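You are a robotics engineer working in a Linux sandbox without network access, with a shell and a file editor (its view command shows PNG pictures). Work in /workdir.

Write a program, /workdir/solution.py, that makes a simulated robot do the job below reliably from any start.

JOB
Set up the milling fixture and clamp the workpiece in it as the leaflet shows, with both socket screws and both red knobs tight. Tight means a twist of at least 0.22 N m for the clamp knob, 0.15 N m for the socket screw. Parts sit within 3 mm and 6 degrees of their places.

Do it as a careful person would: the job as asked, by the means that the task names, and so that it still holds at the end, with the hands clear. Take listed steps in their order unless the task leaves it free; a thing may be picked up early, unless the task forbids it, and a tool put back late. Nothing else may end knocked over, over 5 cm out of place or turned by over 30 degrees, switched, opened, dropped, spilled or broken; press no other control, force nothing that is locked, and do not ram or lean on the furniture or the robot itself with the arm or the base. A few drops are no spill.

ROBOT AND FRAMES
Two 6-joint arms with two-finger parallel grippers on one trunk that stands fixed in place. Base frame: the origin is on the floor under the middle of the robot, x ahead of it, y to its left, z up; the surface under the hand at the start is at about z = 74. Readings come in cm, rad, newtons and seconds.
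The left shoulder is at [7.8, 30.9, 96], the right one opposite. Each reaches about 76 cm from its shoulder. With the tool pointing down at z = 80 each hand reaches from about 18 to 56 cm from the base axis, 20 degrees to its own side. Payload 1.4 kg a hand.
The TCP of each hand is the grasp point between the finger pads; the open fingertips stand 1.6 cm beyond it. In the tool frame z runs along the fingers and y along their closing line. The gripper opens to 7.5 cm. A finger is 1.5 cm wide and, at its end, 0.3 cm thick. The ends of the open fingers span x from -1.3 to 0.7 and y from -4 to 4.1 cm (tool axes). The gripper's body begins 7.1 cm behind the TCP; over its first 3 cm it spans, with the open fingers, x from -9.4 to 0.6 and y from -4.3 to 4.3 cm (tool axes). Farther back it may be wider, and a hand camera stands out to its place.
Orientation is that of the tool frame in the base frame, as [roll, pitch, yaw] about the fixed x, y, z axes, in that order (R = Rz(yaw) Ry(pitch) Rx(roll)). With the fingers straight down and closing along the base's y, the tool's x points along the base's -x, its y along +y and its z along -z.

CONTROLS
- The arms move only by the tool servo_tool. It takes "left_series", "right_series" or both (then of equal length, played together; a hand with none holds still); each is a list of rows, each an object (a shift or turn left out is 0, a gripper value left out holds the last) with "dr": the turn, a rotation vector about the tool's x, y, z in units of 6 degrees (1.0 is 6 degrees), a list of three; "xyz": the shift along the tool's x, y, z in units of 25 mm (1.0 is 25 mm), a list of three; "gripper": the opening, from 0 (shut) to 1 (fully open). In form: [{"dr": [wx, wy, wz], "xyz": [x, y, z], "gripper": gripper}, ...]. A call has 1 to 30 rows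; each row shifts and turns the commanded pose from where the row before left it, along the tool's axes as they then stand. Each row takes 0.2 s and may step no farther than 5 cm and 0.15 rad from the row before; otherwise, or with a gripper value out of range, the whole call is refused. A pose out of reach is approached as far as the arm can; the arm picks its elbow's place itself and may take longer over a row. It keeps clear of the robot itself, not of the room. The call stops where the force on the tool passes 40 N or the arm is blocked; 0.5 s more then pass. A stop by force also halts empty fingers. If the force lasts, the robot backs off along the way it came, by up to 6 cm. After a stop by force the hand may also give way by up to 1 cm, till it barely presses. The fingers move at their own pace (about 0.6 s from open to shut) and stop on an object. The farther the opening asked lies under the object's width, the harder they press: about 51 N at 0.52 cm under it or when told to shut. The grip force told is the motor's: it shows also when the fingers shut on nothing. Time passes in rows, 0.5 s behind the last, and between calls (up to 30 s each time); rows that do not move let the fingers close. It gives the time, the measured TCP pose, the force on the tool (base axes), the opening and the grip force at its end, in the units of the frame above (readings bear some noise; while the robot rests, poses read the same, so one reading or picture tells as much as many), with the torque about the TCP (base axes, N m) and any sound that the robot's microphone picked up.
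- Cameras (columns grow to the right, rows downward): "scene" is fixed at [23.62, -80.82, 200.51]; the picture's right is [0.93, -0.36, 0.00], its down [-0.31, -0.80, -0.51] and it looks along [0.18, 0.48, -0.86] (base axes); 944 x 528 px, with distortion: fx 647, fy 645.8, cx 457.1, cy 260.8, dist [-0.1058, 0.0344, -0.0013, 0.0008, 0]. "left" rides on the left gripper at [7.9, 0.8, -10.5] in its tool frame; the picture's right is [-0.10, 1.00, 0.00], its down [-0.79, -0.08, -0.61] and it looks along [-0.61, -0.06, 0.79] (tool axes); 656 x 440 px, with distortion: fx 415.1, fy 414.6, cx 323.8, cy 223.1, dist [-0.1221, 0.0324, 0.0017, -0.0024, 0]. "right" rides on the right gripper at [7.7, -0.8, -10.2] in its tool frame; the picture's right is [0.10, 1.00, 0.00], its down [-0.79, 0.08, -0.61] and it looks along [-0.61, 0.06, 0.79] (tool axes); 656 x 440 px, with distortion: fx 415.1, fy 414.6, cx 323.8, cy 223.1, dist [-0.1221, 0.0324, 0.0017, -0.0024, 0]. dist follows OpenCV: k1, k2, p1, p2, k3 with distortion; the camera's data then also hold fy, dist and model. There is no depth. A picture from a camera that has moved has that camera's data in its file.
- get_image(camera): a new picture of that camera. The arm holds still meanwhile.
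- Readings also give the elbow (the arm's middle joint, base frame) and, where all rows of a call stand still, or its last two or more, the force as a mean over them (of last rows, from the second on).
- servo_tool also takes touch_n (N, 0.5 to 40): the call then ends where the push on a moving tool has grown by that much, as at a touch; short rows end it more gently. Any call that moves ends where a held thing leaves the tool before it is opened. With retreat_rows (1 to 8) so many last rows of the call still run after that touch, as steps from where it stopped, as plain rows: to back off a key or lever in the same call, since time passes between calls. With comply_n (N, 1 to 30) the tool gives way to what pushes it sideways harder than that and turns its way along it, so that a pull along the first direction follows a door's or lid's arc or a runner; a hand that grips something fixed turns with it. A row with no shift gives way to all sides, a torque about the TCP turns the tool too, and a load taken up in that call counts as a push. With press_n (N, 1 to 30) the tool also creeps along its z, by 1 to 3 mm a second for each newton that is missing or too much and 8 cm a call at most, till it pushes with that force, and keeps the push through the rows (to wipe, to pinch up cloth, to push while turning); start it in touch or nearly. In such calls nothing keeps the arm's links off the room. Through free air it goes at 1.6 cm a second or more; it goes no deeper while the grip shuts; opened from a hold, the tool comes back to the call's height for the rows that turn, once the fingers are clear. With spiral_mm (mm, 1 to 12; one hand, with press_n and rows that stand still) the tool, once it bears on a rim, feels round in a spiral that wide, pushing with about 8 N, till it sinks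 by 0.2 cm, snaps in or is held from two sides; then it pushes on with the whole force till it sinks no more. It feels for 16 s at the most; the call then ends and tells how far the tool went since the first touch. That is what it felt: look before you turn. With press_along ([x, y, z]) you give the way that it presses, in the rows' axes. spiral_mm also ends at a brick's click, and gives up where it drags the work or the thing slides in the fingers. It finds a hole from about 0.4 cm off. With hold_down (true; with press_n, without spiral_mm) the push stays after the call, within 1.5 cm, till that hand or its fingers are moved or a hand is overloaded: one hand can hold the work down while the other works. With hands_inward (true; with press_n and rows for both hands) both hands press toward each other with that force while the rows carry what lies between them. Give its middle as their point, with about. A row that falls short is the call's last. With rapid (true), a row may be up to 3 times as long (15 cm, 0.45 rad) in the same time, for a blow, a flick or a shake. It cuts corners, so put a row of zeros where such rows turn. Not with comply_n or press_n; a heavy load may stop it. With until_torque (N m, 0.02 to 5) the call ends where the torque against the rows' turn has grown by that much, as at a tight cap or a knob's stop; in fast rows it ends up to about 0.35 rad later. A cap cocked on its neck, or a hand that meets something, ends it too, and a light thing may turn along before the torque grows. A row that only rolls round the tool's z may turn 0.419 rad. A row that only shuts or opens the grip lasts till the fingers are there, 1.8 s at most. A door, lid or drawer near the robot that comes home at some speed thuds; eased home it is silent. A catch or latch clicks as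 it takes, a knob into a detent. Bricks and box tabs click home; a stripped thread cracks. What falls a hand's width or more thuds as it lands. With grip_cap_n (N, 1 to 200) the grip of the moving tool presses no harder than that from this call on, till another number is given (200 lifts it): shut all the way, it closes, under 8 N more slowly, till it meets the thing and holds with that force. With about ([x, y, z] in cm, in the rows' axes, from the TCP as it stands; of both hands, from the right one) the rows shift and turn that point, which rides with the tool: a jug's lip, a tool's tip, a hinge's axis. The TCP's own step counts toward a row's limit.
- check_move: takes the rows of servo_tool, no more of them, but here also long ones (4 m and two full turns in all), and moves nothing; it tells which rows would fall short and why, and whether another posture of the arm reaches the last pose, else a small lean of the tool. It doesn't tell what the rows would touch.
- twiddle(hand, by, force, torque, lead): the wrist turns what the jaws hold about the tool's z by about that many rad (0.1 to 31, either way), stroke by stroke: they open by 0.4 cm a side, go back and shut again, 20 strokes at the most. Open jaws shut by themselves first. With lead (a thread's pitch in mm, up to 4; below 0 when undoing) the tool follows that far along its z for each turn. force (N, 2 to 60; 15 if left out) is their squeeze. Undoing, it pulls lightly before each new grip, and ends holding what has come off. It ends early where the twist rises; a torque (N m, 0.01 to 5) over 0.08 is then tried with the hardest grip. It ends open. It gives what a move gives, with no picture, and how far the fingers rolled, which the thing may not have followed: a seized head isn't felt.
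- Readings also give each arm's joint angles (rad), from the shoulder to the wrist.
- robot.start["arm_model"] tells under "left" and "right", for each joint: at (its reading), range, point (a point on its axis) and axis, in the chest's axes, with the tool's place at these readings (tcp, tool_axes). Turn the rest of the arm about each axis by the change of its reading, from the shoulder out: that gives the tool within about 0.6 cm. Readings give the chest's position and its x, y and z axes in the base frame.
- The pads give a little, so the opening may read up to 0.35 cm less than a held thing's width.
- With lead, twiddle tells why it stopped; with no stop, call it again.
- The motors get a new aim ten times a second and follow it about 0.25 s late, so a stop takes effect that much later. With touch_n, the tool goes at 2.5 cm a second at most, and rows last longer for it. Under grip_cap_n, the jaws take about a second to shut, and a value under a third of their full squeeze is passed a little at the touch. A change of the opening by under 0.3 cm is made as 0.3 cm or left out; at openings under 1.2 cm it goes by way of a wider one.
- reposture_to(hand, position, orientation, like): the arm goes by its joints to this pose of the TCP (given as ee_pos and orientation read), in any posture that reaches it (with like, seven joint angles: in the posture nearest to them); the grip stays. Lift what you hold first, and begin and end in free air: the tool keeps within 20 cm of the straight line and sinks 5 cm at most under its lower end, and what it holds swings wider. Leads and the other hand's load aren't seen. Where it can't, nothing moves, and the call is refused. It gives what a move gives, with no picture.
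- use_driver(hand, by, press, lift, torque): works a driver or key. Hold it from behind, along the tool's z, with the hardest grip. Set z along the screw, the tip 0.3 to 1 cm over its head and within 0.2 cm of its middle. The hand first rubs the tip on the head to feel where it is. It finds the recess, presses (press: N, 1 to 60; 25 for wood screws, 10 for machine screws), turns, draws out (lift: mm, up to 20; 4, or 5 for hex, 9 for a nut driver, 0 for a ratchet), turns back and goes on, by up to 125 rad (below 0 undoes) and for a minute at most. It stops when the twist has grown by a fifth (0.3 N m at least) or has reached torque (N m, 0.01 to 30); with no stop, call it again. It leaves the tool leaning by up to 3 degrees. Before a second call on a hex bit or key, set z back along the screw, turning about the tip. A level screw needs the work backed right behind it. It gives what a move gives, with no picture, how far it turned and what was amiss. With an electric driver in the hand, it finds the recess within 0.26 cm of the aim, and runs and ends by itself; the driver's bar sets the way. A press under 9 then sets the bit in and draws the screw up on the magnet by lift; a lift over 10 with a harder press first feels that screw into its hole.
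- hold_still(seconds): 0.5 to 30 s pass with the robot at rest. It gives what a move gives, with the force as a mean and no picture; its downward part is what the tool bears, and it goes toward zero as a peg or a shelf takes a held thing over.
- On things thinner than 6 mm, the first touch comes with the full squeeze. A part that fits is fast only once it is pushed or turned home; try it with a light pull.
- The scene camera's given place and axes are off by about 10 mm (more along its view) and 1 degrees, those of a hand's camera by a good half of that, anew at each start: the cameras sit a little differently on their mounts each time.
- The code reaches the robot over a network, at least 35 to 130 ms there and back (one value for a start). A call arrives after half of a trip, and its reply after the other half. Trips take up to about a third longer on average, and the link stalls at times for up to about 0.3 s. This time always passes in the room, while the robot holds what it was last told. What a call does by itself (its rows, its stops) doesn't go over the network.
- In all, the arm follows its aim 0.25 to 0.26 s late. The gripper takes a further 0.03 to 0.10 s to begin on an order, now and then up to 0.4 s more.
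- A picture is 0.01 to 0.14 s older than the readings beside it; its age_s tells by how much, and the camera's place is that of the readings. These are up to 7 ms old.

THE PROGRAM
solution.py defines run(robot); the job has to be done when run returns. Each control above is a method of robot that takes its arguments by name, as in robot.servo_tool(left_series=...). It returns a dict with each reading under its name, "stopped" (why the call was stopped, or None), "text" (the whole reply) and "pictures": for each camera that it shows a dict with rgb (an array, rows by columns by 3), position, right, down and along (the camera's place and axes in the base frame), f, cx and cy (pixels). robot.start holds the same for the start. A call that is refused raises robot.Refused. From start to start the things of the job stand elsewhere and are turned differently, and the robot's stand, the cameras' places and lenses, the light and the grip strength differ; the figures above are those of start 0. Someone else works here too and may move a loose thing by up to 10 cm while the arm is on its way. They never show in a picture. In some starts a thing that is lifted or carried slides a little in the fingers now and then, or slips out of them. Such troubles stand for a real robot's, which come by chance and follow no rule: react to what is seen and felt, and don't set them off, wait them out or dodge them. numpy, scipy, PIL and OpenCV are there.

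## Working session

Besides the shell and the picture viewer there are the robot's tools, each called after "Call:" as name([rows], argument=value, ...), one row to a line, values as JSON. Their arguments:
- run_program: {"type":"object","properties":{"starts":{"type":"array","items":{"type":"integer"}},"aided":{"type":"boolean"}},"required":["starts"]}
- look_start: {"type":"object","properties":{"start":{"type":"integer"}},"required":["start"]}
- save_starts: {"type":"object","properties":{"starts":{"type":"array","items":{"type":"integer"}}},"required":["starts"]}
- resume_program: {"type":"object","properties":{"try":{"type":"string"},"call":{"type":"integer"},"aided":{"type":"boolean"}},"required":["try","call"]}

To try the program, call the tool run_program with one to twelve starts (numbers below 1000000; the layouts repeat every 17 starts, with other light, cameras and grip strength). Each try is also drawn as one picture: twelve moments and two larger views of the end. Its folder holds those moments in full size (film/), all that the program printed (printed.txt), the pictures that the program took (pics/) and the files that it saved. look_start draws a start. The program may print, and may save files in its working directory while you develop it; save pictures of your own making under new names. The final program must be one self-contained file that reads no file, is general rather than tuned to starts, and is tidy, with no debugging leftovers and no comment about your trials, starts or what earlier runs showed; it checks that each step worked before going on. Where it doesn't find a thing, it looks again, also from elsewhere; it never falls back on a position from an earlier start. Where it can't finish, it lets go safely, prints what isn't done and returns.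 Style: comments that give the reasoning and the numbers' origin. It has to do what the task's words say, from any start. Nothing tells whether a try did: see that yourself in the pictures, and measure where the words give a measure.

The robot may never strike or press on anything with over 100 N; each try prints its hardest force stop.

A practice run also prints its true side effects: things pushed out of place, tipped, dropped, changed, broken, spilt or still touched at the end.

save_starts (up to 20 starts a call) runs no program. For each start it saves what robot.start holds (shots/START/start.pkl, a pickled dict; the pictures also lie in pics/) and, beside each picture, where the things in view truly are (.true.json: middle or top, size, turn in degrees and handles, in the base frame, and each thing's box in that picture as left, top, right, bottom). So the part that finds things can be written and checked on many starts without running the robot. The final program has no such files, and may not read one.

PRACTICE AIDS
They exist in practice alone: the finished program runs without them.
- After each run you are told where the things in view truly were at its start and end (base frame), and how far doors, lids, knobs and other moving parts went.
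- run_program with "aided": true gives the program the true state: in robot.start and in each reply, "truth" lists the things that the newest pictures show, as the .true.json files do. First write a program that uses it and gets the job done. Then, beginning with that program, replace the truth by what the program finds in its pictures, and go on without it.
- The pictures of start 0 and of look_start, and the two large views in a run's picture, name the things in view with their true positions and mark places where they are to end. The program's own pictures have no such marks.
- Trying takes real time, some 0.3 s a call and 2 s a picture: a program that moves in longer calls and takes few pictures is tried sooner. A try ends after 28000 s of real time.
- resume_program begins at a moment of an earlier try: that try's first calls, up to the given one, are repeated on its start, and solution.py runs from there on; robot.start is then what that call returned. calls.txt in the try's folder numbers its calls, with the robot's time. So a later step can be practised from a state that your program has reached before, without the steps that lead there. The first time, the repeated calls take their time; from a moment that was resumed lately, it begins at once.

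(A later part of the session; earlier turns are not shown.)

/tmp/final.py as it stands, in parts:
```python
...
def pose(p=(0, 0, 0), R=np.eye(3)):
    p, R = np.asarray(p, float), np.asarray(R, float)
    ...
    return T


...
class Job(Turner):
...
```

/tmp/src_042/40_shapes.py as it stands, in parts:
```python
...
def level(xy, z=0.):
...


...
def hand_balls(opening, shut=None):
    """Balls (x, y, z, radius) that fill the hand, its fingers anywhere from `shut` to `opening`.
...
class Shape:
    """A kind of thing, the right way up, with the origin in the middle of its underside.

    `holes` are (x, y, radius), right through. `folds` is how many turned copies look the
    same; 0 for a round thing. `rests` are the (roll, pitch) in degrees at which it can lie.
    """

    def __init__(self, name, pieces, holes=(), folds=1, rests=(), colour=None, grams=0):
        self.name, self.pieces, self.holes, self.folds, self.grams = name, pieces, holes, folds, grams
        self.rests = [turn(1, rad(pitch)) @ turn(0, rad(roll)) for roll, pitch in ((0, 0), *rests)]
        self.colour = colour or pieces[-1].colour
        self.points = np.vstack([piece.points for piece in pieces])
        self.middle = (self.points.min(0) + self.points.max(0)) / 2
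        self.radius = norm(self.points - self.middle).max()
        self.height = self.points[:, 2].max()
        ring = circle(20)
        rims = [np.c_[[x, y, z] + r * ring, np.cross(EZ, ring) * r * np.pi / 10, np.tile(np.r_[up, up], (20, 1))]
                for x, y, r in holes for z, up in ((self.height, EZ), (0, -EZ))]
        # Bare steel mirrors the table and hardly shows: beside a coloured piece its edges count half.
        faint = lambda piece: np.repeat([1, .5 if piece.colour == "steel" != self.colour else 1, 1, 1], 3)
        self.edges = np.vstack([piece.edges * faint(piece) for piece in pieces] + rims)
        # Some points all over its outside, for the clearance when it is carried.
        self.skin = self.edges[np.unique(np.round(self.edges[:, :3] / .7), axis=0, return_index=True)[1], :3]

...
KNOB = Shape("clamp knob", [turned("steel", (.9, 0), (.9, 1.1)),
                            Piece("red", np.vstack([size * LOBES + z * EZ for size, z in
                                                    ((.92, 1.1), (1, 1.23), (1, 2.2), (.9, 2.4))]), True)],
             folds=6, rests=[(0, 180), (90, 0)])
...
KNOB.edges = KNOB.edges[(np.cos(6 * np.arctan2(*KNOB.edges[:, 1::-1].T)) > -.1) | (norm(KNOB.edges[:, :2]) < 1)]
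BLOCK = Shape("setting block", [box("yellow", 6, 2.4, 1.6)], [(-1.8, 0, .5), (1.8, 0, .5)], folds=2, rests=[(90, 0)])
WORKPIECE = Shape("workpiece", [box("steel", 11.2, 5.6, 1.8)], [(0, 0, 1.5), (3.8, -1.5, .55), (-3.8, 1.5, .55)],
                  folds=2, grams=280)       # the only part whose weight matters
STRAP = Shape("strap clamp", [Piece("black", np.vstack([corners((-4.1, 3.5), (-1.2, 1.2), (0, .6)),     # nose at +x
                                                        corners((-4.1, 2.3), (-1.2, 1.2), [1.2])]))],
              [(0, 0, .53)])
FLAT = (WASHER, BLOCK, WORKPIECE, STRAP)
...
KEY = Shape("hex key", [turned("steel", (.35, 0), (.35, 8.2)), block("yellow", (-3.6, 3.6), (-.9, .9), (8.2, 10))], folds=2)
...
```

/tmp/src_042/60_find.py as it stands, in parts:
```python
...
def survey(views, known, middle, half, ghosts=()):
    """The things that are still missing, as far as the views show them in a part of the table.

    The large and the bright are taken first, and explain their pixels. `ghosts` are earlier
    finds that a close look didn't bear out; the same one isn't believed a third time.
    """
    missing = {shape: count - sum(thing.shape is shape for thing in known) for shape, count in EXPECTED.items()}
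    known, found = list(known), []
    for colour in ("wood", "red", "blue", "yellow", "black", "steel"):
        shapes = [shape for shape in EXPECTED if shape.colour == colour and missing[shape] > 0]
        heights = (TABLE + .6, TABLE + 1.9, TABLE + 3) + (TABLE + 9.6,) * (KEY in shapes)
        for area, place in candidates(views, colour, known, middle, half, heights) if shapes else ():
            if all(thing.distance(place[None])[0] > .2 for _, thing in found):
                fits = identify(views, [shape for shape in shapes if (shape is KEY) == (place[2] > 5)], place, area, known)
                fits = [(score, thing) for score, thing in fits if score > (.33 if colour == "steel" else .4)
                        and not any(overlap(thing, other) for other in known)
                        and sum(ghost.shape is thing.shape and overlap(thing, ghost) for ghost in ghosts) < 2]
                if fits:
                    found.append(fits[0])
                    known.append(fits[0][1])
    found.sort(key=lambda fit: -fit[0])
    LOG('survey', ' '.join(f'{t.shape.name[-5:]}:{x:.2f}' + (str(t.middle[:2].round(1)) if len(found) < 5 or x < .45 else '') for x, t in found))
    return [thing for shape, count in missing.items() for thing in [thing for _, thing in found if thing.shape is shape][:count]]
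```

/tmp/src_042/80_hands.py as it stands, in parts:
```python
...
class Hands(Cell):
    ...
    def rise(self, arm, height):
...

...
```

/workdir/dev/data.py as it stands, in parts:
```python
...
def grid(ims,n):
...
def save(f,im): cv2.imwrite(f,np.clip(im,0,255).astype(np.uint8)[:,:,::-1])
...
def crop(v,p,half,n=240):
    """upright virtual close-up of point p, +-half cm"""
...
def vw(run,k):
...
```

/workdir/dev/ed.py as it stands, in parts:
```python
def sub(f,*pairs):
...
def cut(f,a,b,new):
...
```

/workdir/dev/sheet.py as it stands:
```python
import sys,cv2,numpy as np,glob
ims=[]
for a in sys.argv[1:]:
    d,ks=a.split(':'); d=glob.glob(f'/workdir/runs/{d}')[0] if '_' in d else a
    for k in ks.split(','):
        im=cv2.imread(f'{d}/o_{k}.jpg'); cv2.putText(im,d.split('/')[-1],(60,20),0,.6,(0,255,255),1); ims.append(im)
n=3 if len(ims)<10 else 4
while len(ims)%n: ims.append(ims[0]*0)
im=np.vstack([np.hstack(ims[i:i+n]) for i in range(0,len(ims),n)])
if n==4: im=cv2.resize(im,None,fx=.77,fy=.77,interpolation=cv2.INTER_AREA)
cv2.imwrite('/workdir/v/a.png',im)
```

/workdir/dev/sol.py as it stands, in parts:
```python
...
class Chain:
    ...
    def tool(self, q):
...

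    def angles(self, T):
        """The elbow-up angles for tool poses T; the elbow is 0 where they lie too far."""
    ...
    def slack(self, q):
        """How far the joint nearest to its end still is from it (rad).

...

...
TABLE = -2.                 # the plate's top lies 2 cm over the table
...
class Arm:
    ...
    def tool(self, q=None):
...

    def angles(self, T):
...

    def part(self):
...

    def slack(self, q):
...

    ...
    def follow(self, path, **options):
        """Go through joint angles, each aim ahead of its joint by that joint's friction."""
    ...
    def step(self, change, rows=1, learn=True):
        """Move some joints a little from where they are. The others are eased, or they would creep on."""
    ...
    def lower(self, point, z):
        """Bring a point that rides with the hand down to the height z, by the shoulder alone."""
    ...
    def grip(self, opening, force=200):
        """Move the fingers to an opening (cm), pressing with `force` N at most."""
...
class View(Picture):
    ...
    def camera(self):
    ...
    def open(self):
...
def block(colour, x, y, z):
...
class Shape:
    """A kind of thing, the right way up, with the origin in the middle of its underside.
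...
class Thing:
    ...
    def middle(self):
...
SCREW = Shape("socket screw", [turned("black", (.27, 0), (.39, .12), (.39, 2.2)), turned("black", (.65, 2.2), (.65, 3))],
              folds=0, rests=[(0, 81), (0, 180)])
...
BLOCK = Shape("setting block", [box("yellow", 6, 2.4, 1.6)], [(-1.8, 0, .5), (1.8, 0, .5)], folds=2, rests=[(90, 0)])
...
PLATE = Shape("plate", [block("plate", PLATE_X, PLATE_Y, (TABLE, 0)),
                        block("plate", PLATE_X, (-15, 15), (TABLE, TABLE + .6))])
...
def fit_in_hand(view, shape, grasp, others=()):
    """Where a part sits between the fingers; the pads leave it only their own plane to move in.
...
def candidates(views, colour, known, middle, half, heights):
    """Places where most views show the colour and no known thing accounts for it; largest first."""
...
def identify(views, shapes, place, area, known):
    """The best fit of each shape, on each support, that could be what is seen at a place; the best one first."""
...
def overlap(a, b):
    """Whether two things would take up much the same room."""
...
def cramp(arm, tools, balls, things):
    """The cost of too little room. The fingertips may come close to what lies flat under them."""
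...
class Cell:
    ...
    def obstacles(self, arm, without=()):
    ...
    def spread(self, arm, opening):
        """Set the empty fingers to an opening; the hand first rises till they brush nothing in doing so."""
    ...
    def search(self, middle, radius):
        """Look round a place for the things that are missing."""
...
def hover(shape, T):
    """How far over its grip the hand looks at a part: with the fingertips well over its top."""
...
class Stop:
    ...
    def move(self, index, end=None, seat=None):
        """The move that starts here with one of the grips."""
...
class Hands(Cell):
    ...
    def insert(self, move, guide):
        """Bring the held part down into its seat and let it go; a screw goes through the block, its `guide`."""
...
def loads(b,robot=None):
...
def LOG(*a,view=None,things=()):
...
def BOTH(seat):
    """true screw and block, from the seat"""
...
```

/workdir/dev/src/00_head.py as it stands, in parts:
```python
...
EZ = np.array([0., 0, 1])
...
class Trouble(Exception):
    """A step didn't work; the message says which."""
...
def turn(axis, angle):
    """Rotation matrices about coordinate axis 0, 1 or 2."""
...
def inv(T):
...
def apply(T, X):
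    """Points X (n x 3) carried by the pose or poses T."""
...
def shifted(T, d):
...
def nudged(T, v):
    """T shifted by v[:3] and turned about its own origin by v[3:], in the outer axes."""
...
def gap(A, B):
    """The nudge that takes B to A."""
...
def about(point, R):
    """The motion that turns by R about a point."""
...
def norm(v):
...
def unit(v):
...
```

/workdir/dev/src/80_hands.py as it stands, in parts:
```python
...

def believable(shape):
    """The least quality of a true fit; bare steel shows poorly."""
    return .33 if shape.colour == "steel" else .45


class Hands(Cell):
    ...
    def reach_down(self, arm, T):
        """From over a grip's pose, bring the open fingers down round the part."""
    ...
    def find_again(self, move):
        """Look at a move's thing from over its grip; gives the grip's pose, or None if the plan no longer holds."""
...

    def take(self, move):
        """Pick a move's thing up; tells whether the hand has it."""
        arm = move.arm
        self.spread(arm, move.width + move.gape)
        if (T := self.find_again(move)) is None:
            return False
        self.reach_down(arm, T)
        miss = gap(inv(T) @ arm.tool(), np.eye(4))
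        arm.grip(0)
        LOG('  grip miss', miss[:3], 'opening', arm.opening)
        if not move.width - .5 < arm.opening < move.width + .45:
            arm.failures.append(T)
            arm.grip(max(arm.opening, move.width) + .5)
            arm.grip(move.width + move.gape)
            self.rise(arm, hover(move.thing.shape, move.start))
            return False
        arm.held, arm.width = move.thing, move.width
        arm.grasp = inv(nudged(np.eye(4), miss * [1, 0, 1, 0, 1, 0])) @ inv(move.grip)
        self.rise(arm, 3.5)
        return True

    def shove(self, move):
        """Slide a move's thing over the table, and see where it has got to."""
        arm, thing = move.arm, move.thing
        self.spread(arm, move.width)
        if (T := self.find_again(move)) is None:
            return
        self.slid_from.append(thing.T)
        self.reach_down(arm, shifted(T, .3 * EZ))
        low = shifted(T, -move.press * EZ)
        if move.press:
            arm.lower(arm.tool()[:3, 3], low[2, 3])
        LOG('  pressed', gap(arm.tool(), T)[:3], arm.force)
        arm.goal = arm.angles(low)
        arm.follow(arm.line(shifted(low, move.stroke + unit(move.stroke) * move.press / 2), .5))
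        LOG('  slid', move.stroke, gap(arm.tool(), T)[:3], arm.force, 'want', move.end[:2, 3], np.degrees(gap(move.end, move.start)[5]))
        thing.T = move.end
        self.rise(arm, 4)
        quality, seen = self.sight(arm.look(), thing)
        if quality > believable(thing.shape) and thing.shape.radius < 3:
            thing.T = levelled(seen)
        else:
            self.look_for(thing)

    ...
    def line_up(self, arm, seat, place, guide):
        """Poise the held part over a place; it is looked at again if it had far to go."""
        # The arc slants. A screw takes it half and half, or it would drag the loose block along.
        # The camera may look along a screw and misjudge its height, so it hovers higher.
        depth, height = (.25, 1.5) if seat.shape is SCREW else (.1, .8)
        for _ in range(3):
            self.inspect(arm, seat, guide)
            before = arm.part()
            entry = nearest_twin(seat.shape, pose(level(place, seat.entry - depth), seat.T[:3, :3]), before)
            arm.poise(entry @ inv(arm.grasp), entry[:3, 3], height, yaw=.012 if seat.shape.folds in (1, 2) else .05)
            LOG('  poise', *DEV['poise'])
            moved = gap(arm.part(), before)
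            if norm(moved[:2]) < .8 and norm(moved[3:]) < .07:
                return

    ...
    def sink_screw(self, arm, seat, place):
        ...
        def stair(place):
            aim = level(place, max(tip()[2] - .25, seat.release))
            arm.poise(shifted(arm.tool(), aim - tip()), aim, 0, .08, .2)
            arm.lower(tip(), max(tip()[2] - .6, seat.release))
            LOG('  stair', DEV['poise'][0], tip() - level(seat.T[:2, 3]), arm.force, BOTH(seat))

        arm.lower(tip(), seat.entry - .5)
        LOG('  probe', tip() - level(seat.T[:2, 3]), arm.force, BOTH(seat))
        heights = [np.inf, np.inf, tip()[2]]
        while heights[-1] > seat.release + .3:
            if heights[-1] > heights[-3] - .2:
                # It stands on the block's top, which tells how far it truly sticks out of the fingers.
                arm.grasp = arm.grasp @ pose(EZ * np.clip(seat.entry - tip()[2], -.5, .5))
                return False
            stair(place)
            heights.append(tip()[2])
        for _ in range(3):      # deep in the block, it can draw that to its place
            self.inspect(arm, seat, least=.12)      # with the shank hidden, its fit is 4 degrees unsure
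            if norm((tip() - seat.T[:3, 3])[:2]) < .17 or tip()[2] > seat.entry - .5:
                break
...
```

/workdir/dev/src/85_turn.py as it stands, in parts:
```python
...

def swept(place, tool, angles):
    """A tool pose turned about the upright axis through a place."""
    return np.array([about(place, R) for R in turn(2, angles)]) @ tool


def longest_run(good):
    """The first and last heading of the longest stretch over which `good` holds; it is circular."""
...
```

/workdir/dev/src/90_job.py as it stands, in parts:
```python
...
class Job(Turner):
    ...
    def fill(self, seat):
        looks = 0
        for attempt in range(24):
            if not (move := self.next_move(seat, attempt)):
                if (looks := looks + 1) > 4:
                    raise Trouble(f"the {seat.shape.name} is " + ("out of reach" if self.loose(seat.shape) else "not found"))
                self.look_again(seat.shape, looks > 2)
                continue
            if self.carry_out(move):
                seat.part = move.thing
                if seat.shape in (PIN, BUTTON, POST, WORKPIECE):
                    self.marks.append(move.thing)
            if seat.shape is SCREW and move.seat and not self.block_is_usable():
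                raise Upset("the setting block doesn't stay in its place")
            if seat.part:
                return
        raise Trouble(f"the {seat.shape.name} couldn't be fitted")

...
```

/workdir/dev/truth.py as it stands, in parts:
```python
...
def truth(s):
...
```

```bash
cd /workdir && python3 dev/sheet.py 043_start80:2,4,5 043_start77:12,23,27
```

```text
(no output)
```

View /workdir/v/a.png

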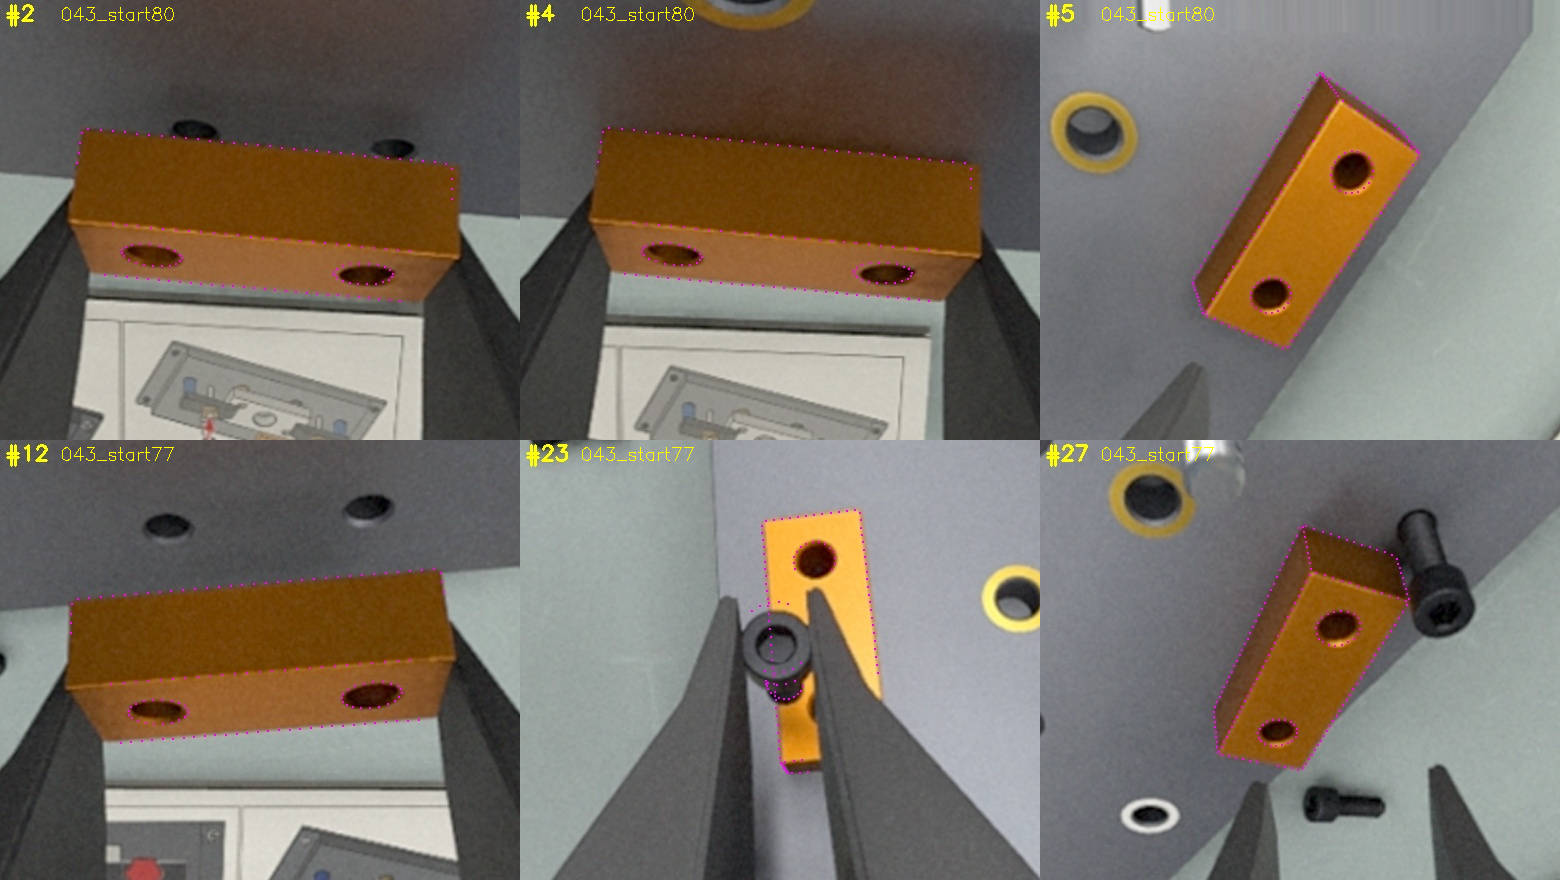

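```bash
cd /workdir && cat > dev/t51.py <<'E'
from data import *
import glob,re
cases=[]
for f in sorted(glob.glob('runs/04[1-3]_*/dev.txt')):
    run=f.split('/')[1]; cur=None
    for l in open(f):
        if 'sight' in l: cur='setting block' in l
        m=re.search(r'#(\d+)',l)
        if cur and ' hand ' in l and m and 'ERR' in l and int(re.search(r'reg (\d+)',l)[1])>80 and float(l.split('hand')[1].split()[0])>.5: cases.append((run,int(m[1])))
        if int(l.split()[0] if l.split() and l.split()[0].isdigit() else 0)>500: break
print(len(cases))
variants={}
for b,r in ((0,.5),(.03,.5),(.05,.5),(.03,.45),(0,.45)):
    variants[b,r]=Shape("setting block",[block("yellow",(-3+b,3-b),(-1.2+b,1.2-b),(b,1.6-b))],[(-1.8,0,r),(1.8,0,r)],folds=2)
out={k:[] for k in variants}
for run,k in cases[::2]:
    view,things=vw(run,k); t=things[0]
    if t.shape is not BLOCK: continue
    sight=unit(t.middle-view.camera[:3,3]); 
    for key,sh in variants.items():
        g=inv(view.tool)@shifted(t.T,view.truth[0]-t.middle)
        share,g=fit_in_hand(view,sh,g)
        e=apply(view.tool@g,[BLOCK.middle])[0]-view.truth[0]
        out[key].append([e@sight,*e,share])
for k,v in out.items(): v=np.array(v); print(k,len(v),v.mean(0),v.std(0))
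E
python3 dev/t51.py
```

```text
108
(0, 0.5) 54 [ 0.18  0.15  0.01 -0.04  0.81] [0.15 0.15 0.06 0.09 0.1 ]
(0.03, 0.5) 54 [-0.11 -0.03 -0.04  0.09  0.87] [0.08 0.05 0.08 0.06 0.1 ]
(0.05, 0.5) 54 [-0.31 -0.16 -0.07  0.18  0.81] [0.08 0.12 0.15 0.09 0.1 ]
(0.03, 0.45) 54 [-0.08 -0.01 -0.03  0.07  0.8 ] [0.08 0.05 0.06 0.06 0.1 ]
(0, 0.45) 54 [ 0.22  0.19  0.03 -0.06  0.75] [0.15 0.16 0.07 0.1  0.11]
```

```bash
cd /workdir && cat > dev/t51.py <<'E'
from data import *
import glob,re,copy,collections
cases=collections.defaultdict(list)
for f in sorted(glob.glob('runs/04[1-3]_*/dev.txt')):
    run=f.split('/')[1]; cur=None; first=False
    for l in open(f):
        if ' sight ' in l: cur=' '.join(re.split(' left| right',l.split('sight ')[1])[:1]); first=0
        m=re.search(r'#(\d+)',l)
        if cur and ' hand ' in l and m and 'ERR' in l and 'reg' in l and int(re.search(r'reg (\d+)',l)[1])>(60 if 'screw' in cur else 80) and float(l.split('hand')[1].split()[0])>.5:
            first+=1
            if first<=2: cases[cur].append((run,int(m[1])))
def inset(shape,b):
    s=copy.copy(shape); e=s.edges.copy(); n1,n2=e[:,6:9],e[:,9:]; real=(n1*n2).sum(1)<.82
    e[real,:3]-=b*(n1+n2)[real]; s.edges=e; return s
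for name,cs in cases.items():
    out=collections.defaultdict(list)
    for run,k in cs[::max(len(cs)//30,1)]:
        view,things=vw(run,k); t=things[0]
        if t.shape.name!=name or norm(view.truth[0]-t.middle)>.8: continue
        sight=unit(t.middle-view.camera[:3,3])
        for b in (0,.015,.03):
            g=inv(view.tool)@shifted(t.T,view.truth[0]-t.middle)
            share,g=fit_in_hand(view,inset(t.shape,b),g)
            e=apply(view.tool@g,[t.shape.middle])[0]-view.truth[0]
            out[b].append([e@sight,norm(e[:2]),e[2],share])
    for b,v in out.items(): v=np.array(v); print(f'{name:14}',b,len(v),'mean',v.mean(0),'sd',v.std(0)[:3])
E
time python3 dev/t51.py
```

```text
setting block  0 31 mean [ 0.18  0.17 -0.06  0.83] sd [0.14 0.12 0.08]
setting block  0.015 31 mean [0.04 0.09 0.01 0.89] sd [0.11 0.05 0.08]
setting block  0.03 31 mean [-0.09  0.08  0.07  0.91] sd [0.09 0.05 0.07]
socket screw   0 28 mean [-0.04  0.07  0.04  0.73] sd [0.07 0.05 0.03]
socket screw   0.015 28 mean [-0.02  0.07  0.05  0.75] sd [0.08 0.05 0.03]
socket screw   0.03 28 mean [0.04 0.04 0.04 0.24] sd [0.1  0.12 0.15]
shoulder pin   0 31 mean [0.06 0.08 0.01 0.72] sd [0.05 0.03 0.04]
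shoulder pin   0.015 31 mean [-0.05  0.05  0.05  0.7 ] sd [0.05 0.03 0.04]
shoulder pin   0.03 31 mean [-0.  0.  0.  0.] sd [0. 0. 0.]
rest button    0 55 mean [ 0.07  0.1  -0.01  0.73] sd [0.09 0.05 0.05]
rest button    0.015 55 mean [-0.11  0.1   0.06  0.68] sd [0.08 0.07 0.04]
rest button    0.03 55 mean [-0.  0.  0.  0.] sd [0. 0. 0.]
tooling ball   0 32 mean [-0.01  0.06  0.01  0.64] sd [0.07 0.03 0.04]
tooling ball   0.015 32 mean [-0.03  0.05  0.02  0.69] sd [0.05 0.03 0.04]
tooling ball   0.03 32 mean [-0.08  0.08  0.04  0.72] sd [0.05 0.03 0.05]
heel post      0 48 mean [0.04 0.07 0.01 0.84] sd [0.07 0.04 0.04]
heel post      0.015 48 mean [-0.08  0.07  0.05  0.79] sd [0.08 0.07 0.04]
heel post      0.03 48 mean [-0.  0.  0.  0.] sd [0. 0. 0.]
workpiece      0 25 mean [ 0.17  0.17 -0.03  0.69] sd [0.11 0.1  0.05]
workpiece      0.015 25 mean [0.08 0.11 0.01 0.69] sd [0.1  0.07 0.04]
workpiece      0.03 25 mean [-0.01  0.06  0.04  0.72] sd [0.08 0.05 0.04]
strap clamp    0 32 mean [ 0.08  0.11 -0.03  0.82] sd [0.1  0.05 0.08]
strap clamp    0.015 32 mean [-0.05  0.07  0.05  0.83] sd [0.1  0.04 0.09]
strap clamp    0.03 32 mean [-0.19  0.14  0.13  0.81] sd [0.1  0.07 0.11]
washer         0 54 mean [0.04 0.07 0.02 0.73] sd [0.09 0.07 0.05]
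washer         0.015 54 mean [-0.08  0.13  0.08  0.77] sd [0.16 0.05 0.08]
washer         0.03 54 mean [-0.15  0.12  0.11  0.77] sd [0.13 0.1  0.08]
clamp knob     0 45 mean [-0.03  0.05  0.06  0.74] sd [0.07 0.03 0.05]
clamp knob     0.015 45 mean [ 0.  0. -0.  0.] sd [0. 0. 0.]
clamp knob     0.03 45 mean [ 0.  0. -0.  0.] sd [0. 0. 0.]
real	1m37.678s
user	1m34.834s
sys	0m0.874s
```

```bash
cd /workdir && cat > /tmp/t.py <<'E'
import sys; sys.path.insert(0,'dev')
from data import *
c,views,mid,half=loads(open('runs/043_start77/search_428.pkl','rb').read())
print(len(views),mid,half,[ (t.shape.name,t.middle.round(1)) for t in c.things if t.shape in (SCREW,BLOCK)])
heights = (TABLE + .6, TABLE + 1.9, TABLE + 3)
for hs in (heights,heights+(2.5,)):
    cs=candidates(views,'black',c.things,mid,half,hs); print(cs)
    for area,place in cs:
        print([(round(s,2),t.shape.name,t.middle.round(1),t.T[2,2].round(1)) for s,t in identify(views,[SCREW],place,area,c.things)], [overlap(t,o) for s,t in identify(views,[SCREW],place,area,c.things) for o in c.things if o.shape in (BLOCK,PLATE)])
save('v/a.png',grid([crop(v,np.array([6.6,6.4,1.5]),5) for v in views],5))
E
python3 /tmp/t.py
```

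```text
5 [ 6.43 17.96] [13.25 13.25] [('socket screw', array([13.4, -3.9, -1.4])), ('setting block', array([6.3, 2.4, 0.8]))]
[(np.float64(18.3125), array([ 3.12, 12.74, -1.4 ])), (np.float64(1.125), array([14.16, 24.76, -0.1 ])), (np.float64(1.125), array([15.11, 16.68, -0.1 ])), (np.float64(0.625), array([13.8 , 20.46, -0.1 ])), (np.float64(0.4375), array([-3.57, 14.38, -1.4 ]))]
[(np.float32(0.21), 'socket screw', array([ 2.9, 14. , -1.4]), np.float64(0.2)), (np.float32(0.18), 'socket screw', array([ 1.7, 12.7, -0.8]), np.float64(0.2)), (np.float32(0.17), 'socket screw', array([ 4.1, 14. ,  0.6]), np.float64(0.2))] [np.True_, np.False_, np.True_, np.False_, np.False_, np.False_]
[(np.float32(0.3), 'socket screw', array([13.8, 25.2, -0.5]), np.float64(1.0)), (np.float32(0.23), 'socket screw', array([15. , 24.3,  0.4]), np.float64(0.2))] [np.False_, np.False_, np.False_, np.False_]
[(np.float32(0.25), 'socket screw', array([16.5, 16.1, -1.4]), np.float64(0.2)), (np.float32(0.18), 'socket screw', array([15.8, 16.1,  0.4]), np.float64(0.2))] [np.False_, np.False_, np.False_, np.False_]
[(np.float32(0.16), 'socket screw', array([13.8, 21.1,  0.4]), np.float64(0.2)), (np.float32(0.14), 'socket screw', array([13.8, 20.3, -0.5]), np.float64(1.0))] [np.False_, np.False_, np.False_, np.False_]
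[(np.float32(0.38), 'socket screw', array([-3.5, 13. , -0.8]), np.float64(0.2)), (np.float32(0.26), 'socket screw', array([-4.1, 13. , -1.4]), np.float64(0.2))] [np.True_, np.False_, np.True_, np.False_]
[(np.float64(18.3125), array([ 3.12, 12.74, -1.4 ])), (np.float64(2.0625), array([6.5, 6.4, 2.5])), (np.float64(1.375), array([ 5.05, 15.63,  2.5 ])), (np.float64(1.125), array([14.16, 24.76, -0.1 ])), (np.float64(1.125), array([15.11, 16.68, -0.1 ])), (np.float64(0.625), array([13.8 , 20.46, -0.1 ])), (np.float64(0.4375), array([-3.57, 14.38, -1.4 ]))]
[(np.float32(0.21), 'socket screw', array([ 2.9, 14. , -1.4]), np.float64(0.2)), (np.float32(0.18), 'socket screw', array([ 1.7, 12.7, -0.8]), np.float64(0.2)), (np.float32(0.17), 'socket screw', array([ 4.1, 14. ,  0.6]), np.float64(0.2))] [np.True_, np.False_, np.True_, np.False_, np.False_, np.False_]
[(np.float32(0.46), 'socket screw', array([6.6, 6.5, 1.5]), np.float64(1.0)), (np.float32(0.37), 'socket screw', array([6.5, 7.6, 2.2]), np.float64(0.2)), (np.float32(0.37), 'socket screw', array([6.8, 6.1, 0.1]), np.float64(-1.0)), (np.float32(0.31), 'socket screw', array([ 6.9,  6.1, -0.5]), np.float64(-1.0))] [np.False_, np.False_, np.False_, np.False_, np.True_, np.False_, np.True_, np.False_]
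[(np.float32(0.19), 'socket screw', array([ 6.4, 14.7, -1.4]), np.float64(0.2)), (np.float32(0.18), 'socket screw', array([ 6.1, 14.9, -0.8]), np.float64(0.2))] [np.True_, np.False_, np.False_, np.False_]
[(np.float32(0.3), 'socket screw', array([13.8, 25.2, -0.5]), np.float64(1.0)), (np.float32(0.23), 'socket screw', array([15. , 24.3,  0.4]), np.float64(0.2))] [np.False_, np.False_, np.False_, np.False_]
[(np.float32(0.25), 'socket screw', array([16.5, 16.1, -1.4]), np.float64(0.2)), (np.float32(0.18), 'socket screw', array([15.8, 16.1,  0.4]), np.float64(0.2))] [np.False_, np.False_, np.False_, np.False_]
[(np.float32(0.16), 'socket screw', array([13.8, 21.1,  0.4]), np.float64(0.2)), (np.float32(0.14), 'socket screw', array([13.8, 20.3, -0.5]), np.float64(1.0))] [np.False_, np.False_, np.False_, np.False_]
[(np.float32(0.38), 'socket screw', array([-3.5, 13. , -0.8]), np.float64(0.2)), (np.float32(0.26), 'socket screw', array([-4.1, 13. , -1.4]), np.float64(0.2))] [np.True_, np.False_, np.True_, np.False_]
```

View /workdir/v/a.png

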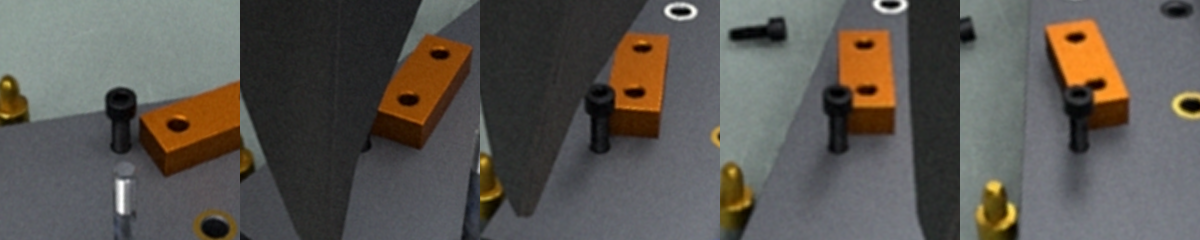

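```bash
cd /workdir && python3 dev/tips.py 043_start77 374 390 screw | cut -c1-150;  python3 dev/tips.py 043_start77 404 411 screw | cut -c1-190
```

```text
374 l 6 [5.82 6.32 3.29] low 2.53 [  6  34  -6   9   8 -10] F 0.6 1.16 [5.7 6.5 1.6]73/5 
377 l 3 [6.68 6.25 3.12] low 2.36 [ 7 24 -8 13 14  6] F 1.1 1.16 [6.6 6.4 1.4]75/0 
378 l 4 [6.78 6.26 3.26] low 2.50 [  7 -52  -1  -4   5 -10] F -3.7 1.16 [6.6 6.4 1.4]75/0 
379 l 3 [6.78 6.25 3.27] low 2.51 [  7 -59   6  -6   9  -3] F -3.0 1.16 [6.6 6.4 1.4]75/0 
380 l 3 [6.78 6.25 3.28] low 2.52 [  7 -62   3   4   7  -8] F -3.3 1.16 [6.6 6.4 1.4]75/0 
381 l 3 [6.67 6.25 3.23] low 2.47 [  8 -23 -15   5   6  -6] F -1.9 1.16 [6.6 6.4 1.4]74/0 
382 l 3 [6.72 6.24 3.23] low 2.47 [  8 -28  -3   1   8  -8] F -1.4 1.16 [6.6 6.4 1.4]74/0 
385 l 3 [6.68 6.25 3.23] low 2.47 [  8 -31   2  -8  10   1] F -2.1 1.12 [6.6 6.4 1.4]74/0 
386 l 1 [6.8  6.26 3.38] low 2.62 [  7 -29   2  -4  10  -2] F -0.5 1.63 [6.6 6.4 1.4]74/0 
387 l 1 [6.83 6.26 3.4 ] low 2.63 [  7 -33  12 -13  11   2] F -0.4 2.72 [6.6 6.4 1.4]74/0 
388 l 7 [6.9  6.33 7.08] low 6.31 [  6 -48   7  29  21 -12] F -1.1 2.72 [6.6 6.4 1.4]74/0 
389 l 0 [6.87 6.33 7.1 ] low 6.34 [  6 -46   5  28  21 -14] F -0.1 2.72 [6.6 6.4 1.4]74/0 
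404 l 5 [6.81 6.12 3.02] low 2.35 [-6 37  0 -1  9  7] F 1.7 2.72 [6.6 6.4 1.4]74/0 
405 l 5 [6.67 6.14 2.63] low 1.97 [-6 29 -1 -4  8  6] F 0.3 2.72 [6.6 6.4 1.4]74/0 
406 l 1 [6.74 6.14 2.61] low 1.96 [-6 30 -3  1  8  4] F 2.0 1.16 [6.6 6.4 1.4]73/0 
407 l 7 [6.7  6.43 2.77] low 2.14 [  0 -86 -25  64 -34   6] F -8.4 1.16 [6.6 6.4 1.4]72/0 
408 l 0 [6.66 6.3  2.76] low 2.13 [  1 -84 -29  67 -37   2] F -8.5 1.16 [6.6 6.4 1.4]72/0 
409 l 28 [ 6.61 18.61  7.09] low 6.60 [0 0 0 0 0 0] F 0.5 0.0 [6.6 6.4 1.4]45/0 stopped in row 9 (left hand): the held thing left the tool; the commanded pose is now the measured one
410 l 7 [ 6.64 18.79  9.89] low 9.39 [ -1 -47 -15  21   0   5] F -1.2 0.0 [6.6 6.4 1.4]45/0 
411 l 0 [ 6.58 18.79  9.91] low 9.42 [ -2 -48 -13  16   0   5] F -1.4 0.0 [6.6 6.4 1.4]45/0 
```

```bash
cd /workdir && python3 - <<'E'
import sys; sys.path.insert(0,'dev')
from ed import *
# bevels
sub('40_shapes.py','''`rests` are the (roll, pitch) in degrees at which it can lie.
''','''`rests` are the (roll, pitch) in degrees at which it can lie.
    A `bevel` draws the edges that a picture shows inward.
''')
sub('40_shapes.py','colour=None, grams=0):','colour=None, grams=0, bevel=0.):')
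sub('40_shapes.py','''        self.edges = np.vstack([piece.edges * faint(piece) for piece in pieces] + rims)
''','''        edges = np.vstack([piece.edges * faint(piece) for piece in pieces])
        edges[:, :3] -= bevel * (edges[:, 6:9] + edges[:, 9:])
        self.edges = np.vstack([edges, *rims])
''')
sub('40_shapes.py','''[(-1.8, 0, .5), (1.8, 0, .5)], folds=2, rests=[(90, 0)])''','''[(-1.8, 0, .5), (1.8, 0, .5)],
              folds=2, rests=[(90, 0)], bevel=.022)''')
sub('40_shapes.py','''folds=2, grams=280)       #''','''folds=2, bevel=.03, grams=280)        #''')
sub('40_shapes.py','''              [(0, 0, .53)])''','''              [(0, 0, .53)], bevel=.01)''')
# survey height
sub('60_find.py','''        heights = (TABLE + .6, TABLE + 1.9, TABLE + 3) + (TABLE + 9.6,) * (KEY in shapes)''',
'''        heights = (TABLE + .6, TABLE + 1.9, TABLE + 3) + (2.4,) * (SCREW in shapes) + (TABLE + 9.6,) * (KEY in shapes)''')
# take
cut('80_hands.py','    def take(self, move):','    def shove(self, move):','''    def take(self, move):
        """Pick a move's thing up; tells whether the hand has it."""
        arm, shape = move.arm, move.thing.shape
        self.spread(arm, move.width + move.gape)
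        if (T := self.find_again(move)) is None:
            return False
        # What is taken by its two ends is met a little lower, lest a finger ride over its shank.
        self.reach_down(arm, shifted(T, -.25 * EZ * (move.width == shape.height)))
        miss = gap(inv(T) @ arm.tool(), np.eye(4))
        arm.grip(0)
        LOG('  grip miss', miss[:3], 'opening', arm.opening)
        askew = not shape.folds and abs(move.start[2, 2]) < .9 and .4 < arm.opening < move.width - .5
        if askew or move.width - .5 < arm.opening < move.width + .45:
            arm.held, arm.width = move.thing, arm.opening if askew else move.width
            arm.grasp = inv(nudged(np.eye(4), miss * [1, 0, 1, 0, 1, 0])) @ inv(move.grip)
            if self.lift(arm):
                if askew:       # that still serves to bring it to a handier place
                    raise Trouble(f"the {shape.name} is held askew")
                return True
            arm.held = None
        arm.failures.append(T)
        arm.grip(max(arm.opening, move.width) + .5)
        arm.grip(move.width + move.gape)
        self.rise(arm, hover(shape, move.start))
        return False

    def lift(self, arm):
        """Raise the gripped part; tells whether it came. One that a thread has caught is turned back a little."""
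        start, axis = arm.tool(), arm.part()[:3, 3]
        is_up = lambda: arm.tool()[2, 3] > start[2, 3] + 1.2 or arm.held.shape not in (SCREW, KNOB)
        self.rise(arm, 3.5)
        if not is_up():
            tools = swept(axis, shifted(start, .8 * EZ), np.linspace(0, .5, 6))
            way = arm.angles(tools)
            free = (arm.slack(way) > .02) & np.isfinite(cramp(arm, tools, hand_balls(arm.width), self.obstacles(arm)))
            arm.follow(way[:max(np.cumprod(free).sum(), 1)])
            self.rise(arm, 3)
            LOG('  unscrewed', free, arm.tool()[2, 3] - start[2, 3])
        if not (up := is_up()):
            arm.step(np.zeros(6))
        return up

''')
sw='''def swept(place, tool, angles):
    """A tool pose turned about the upright axis through a place."""
    return np.array([about(place, R) for R in turn(2, angles)]) @ tool


'''
sub('85_turn.py',sw,'')
sub('80_hands.py','def believable(shape):',sw+'def believable(shape):')
# screw
sub('80_hands.py','''        # The arc slants. A screw takes it half and half, or it would drag the loose block along.
        # The camera may look along a screw and misjudge its height, so it hovers higher.
        depth, height = (.25, 1.5) if seat.shape is SCREW else (.1, .8)
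''','''        # The camera may look along a screw; it then tends to stick out farther than thought, and hovers higher.
        depth, height = (0, 1.5) if seat.shape is SCREW else (.1, .8)
''')
sub('80_hands.py','''        heights = [np.inf, np.inf, tip()[2]]
        while heights[-1] > seat.release + .3:
            if heights[-1] > heights[-3] - .2:
''','''        if tip()[2] > seat.entry - .2:      # the shoulder may only have stuck
            arm.lower(tip(), seat.entry - .9)
            LOG('  again', tip() - level(seat.T[:2, 3]), arm.force, BOTH(seat))
        heights = [seat.entry, seat.entry, tip()[2]]
        while heights[-1] > seat.release + .3:
            if heights[-1] > heights[-3] - .2:
''')
sub('90_job.py','for attempt in range(24):','for attempt in range(32):')
E
grep -n "def sink_screw" -A36 dev/src/80_hands.py
```

```text
250:    def sink_screw(self, arm, seat, place):
251-        """Let the poised screw down into the block's hole at `place`; tells whether it may drop from there.
252-
253-        It is never pressed: it would tip in the fingers, and the loose block with it. So it goes
254-        down by stairs, the wrist taking back the slant of each.
255-        """
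256-        tip = lambda: arm.part()[:3, 3]
257-
258-        def stair(place):
259-            aim = level(place, max(tip()[2] - .25, seat.release))
260-            arm.poise(shifted(arm.tool(), aim - tip()), aim, 0, .08, .2)
261-            arm.lower(tip(), max(tip()[2] - .6, seat.release))
262-            LOG('  stair', DEV['poise'][0], tip() - level(seat.T[:2, 3]), arm.force, BOTH(seat))
263-
264-        arm.lower(tip(), seat.entry - .5)
265-        LOG('  probe', tip() - level(seat.T[:2, 3]), arm.force, BOTH(seat))
266-        if tip()[2] > seat.entry - .2:      # the shoulder may only have stuck
267-            arm.lower(tip(), seat.entry - .9)
268-            LOG('  again', tip() - level(seat.T[:2, 3]), arm.force, BOTH(seat))
269-        heights = [seat.entry, seat.entry, tip()[2]]
270-        while heights[-1] > seat.release + .3:
271-            if heights[-1] > heights[-3] - .2:
272-                # It stands on the block's top, which tells how far it truly sticks out of the fingers.
273-                arm.grasp = arm.grasp @ pose(EZ * np.clip(seat.entry - tip()[2], -.5, .5))
274-                return False
275-            stair(place)
276-            heights.append(tip()[2])
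277-        for _ in range(3):      # deep in the block, it can draw that to its place
278-            self.inspect(arm, seat, least=.12)      # with the shank hidden, its fit is 4 degrees unsure
279-            if norm((tip() - seat.T[:3, 3])[:2]) < .17 or tip()[2] > seat.entry - .5:
280-                break
281-            stair(seat.T[:2, 3])
282-        return arm.part()[2, 2] > .97 and tip()[2] < seat.entry - .7
283-
284-    def square_up(self, arm, seat):
285-        """Nothing guides the block. But once it stands on the plate, a picture tells its place exactly."""
286-        for _ in range(3):
```

```bash
cd /workdir && python3 - <<'E'
import sys; sys.path.insert(0,'dev')
from ed import *
sub('80_hands.py','''        while heights[-1] > seat.release + .3:
            if heights[-1] > heights[-3] - .2:
                # It stands on the block's top, which tells how far it truly sticks out of the fingers.
                arm.grasp = arm.grasp @ pose(EZ * np.clip(seat.entry - tip()[2], -.5, .5))
                return False
            stair(place)
            heights.append(tip()[2])
''','''        while seat.release + .3 < heights[-1] < heights[-3] - .2:
            stair(place)
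            heights.append(tip()[2])
        if heights[-1] > seat.entry - .55:
            # It stands on the block's top, which tells how far it truly sticks out of the fingers.
            arm.grasp = arm.grasp @ pose(EZ * np.clip(seat.entry - heights[-1], -.5, .5))
            return False
''')
E
cat > dev/e14.py <<'E'
Job.work=Job.mount_block
E
echo "('043_start77',394)" > dev/from.txt; dev/build.sh dev/rec.py dev/e13.py dev/e14.py; python3 dev/final.py /tmp/final.py
```

```text
LEFT 548 def open(self):
undefined set()
2797 lines; over 130: 11 longest 146
```

Call:
resume_program(try="043_start77", call=394, aided=true)

```text
start 77: the program ran to its end; ended at 1808 s after 775 calls; force stops 0; side effects: none; picture: runs/044_start77/film.png
truly, at the start (base frame, cm): rest button middle [44.1, 15.7, 75.2], turned -60.0 degrees; rest button middle [36.7, 0.1, 75.2], turned -71.0 degrees; shoulder pin middle [55.7, 22.1, 75.9], turned 135.0 degrees; shoulder pin middle [61.6, 10.7, 75.9], turned -131.0 degrees; heel post middle [36.9, 24.0, 76.1], turned 145.0 degrees; heel post middle [35.3, 30.4, 76.1], turned 138.0 degrees; tooling ball middle [35.8, 34.4, 76.1], turned -30.0 degrees; aluminum workpiece middle [66.5, 20.6, 74.9], turned 119.0 degrees; strap clamp middle [42.7, -20.5, 74.6], turned 158.0 degrees; thick washer middle [68.7, -11.8, 74.4], turned -102.0 degrees; strap clamp middle [38.2, 6.6, 74.6], turned -154.0 degrees; thick washer middle [49.3, -32.6, 74.4], turned -120.0 degrees; setting block middle [51.8, -20.1, 74.8], turned 166.0 degrees; clamp knob middle [36.4, -50.3, 75.2], turned 159.0 degrees; clamp knob middle [42.4, -11.6, 75.2], turned 87.0 degrees; socket screw middle [55.6, -53.5, 74.5], turned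 -103.0 degrees
truly, at the end (base frame, cm): rest button middle [44.1, 15.7, 75.2], turned -60.0 degrees; rest button middle [36.7, 0.1, 75.2], turned -71.0 degrees; shoulder pin middle [55.7, 22.1, 75.9], turned 135.0 degrees; shoulder pin middle [61.6, 10.7, 75.9], turned -131.0 degrees; heel post middle [36.9, 24.0, 76.1], turned 145.0 degrees; heel post middle [35.3, 30.4, 76.1], turned 138.0 degrees; tooling ball middle [35.8, 34.4, 76.1], turned -30.0 degrees; aluminum workpiece middle [66.5, 20.6, 74.9], turned 119.0 degrees; strap clamp middle [42.7, -20.5, 74.6], turned 158.0 degrees; thick washer middle [68.7, -11.8, 74.4], turned -102.0 degrees; strap clamp middle [38.2, 6.6, 74.6], turned -154.0 degrees; thick washer middle [49.3, -32.6, 74.4], turned -120.0 degrees; setting block middle [58.3, 4.6, 76.8], turned -89.0 degrees; clamp knob middle [36.4, -50.3, 75.2], turned 159.0 degrees; clamp knob middle [42.4, -11.6, 75.2], turned 87.0 degrees; socket screw middle [58.3, 6.4, 77.4], turned 69.0 degrees
Not done: tighten the socket screw, tighten the socket screw, fit the shoulder pin, fit the shoulder pin, fit the rest button, fit the rest button, fit the tooling ball, fit the heel post, fit the heel post, fit the workpiece, fit the strap clamp, fit the strap clamp, fit the washer, fit the washer, fit the clamp knob, fit the clamp knob
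```

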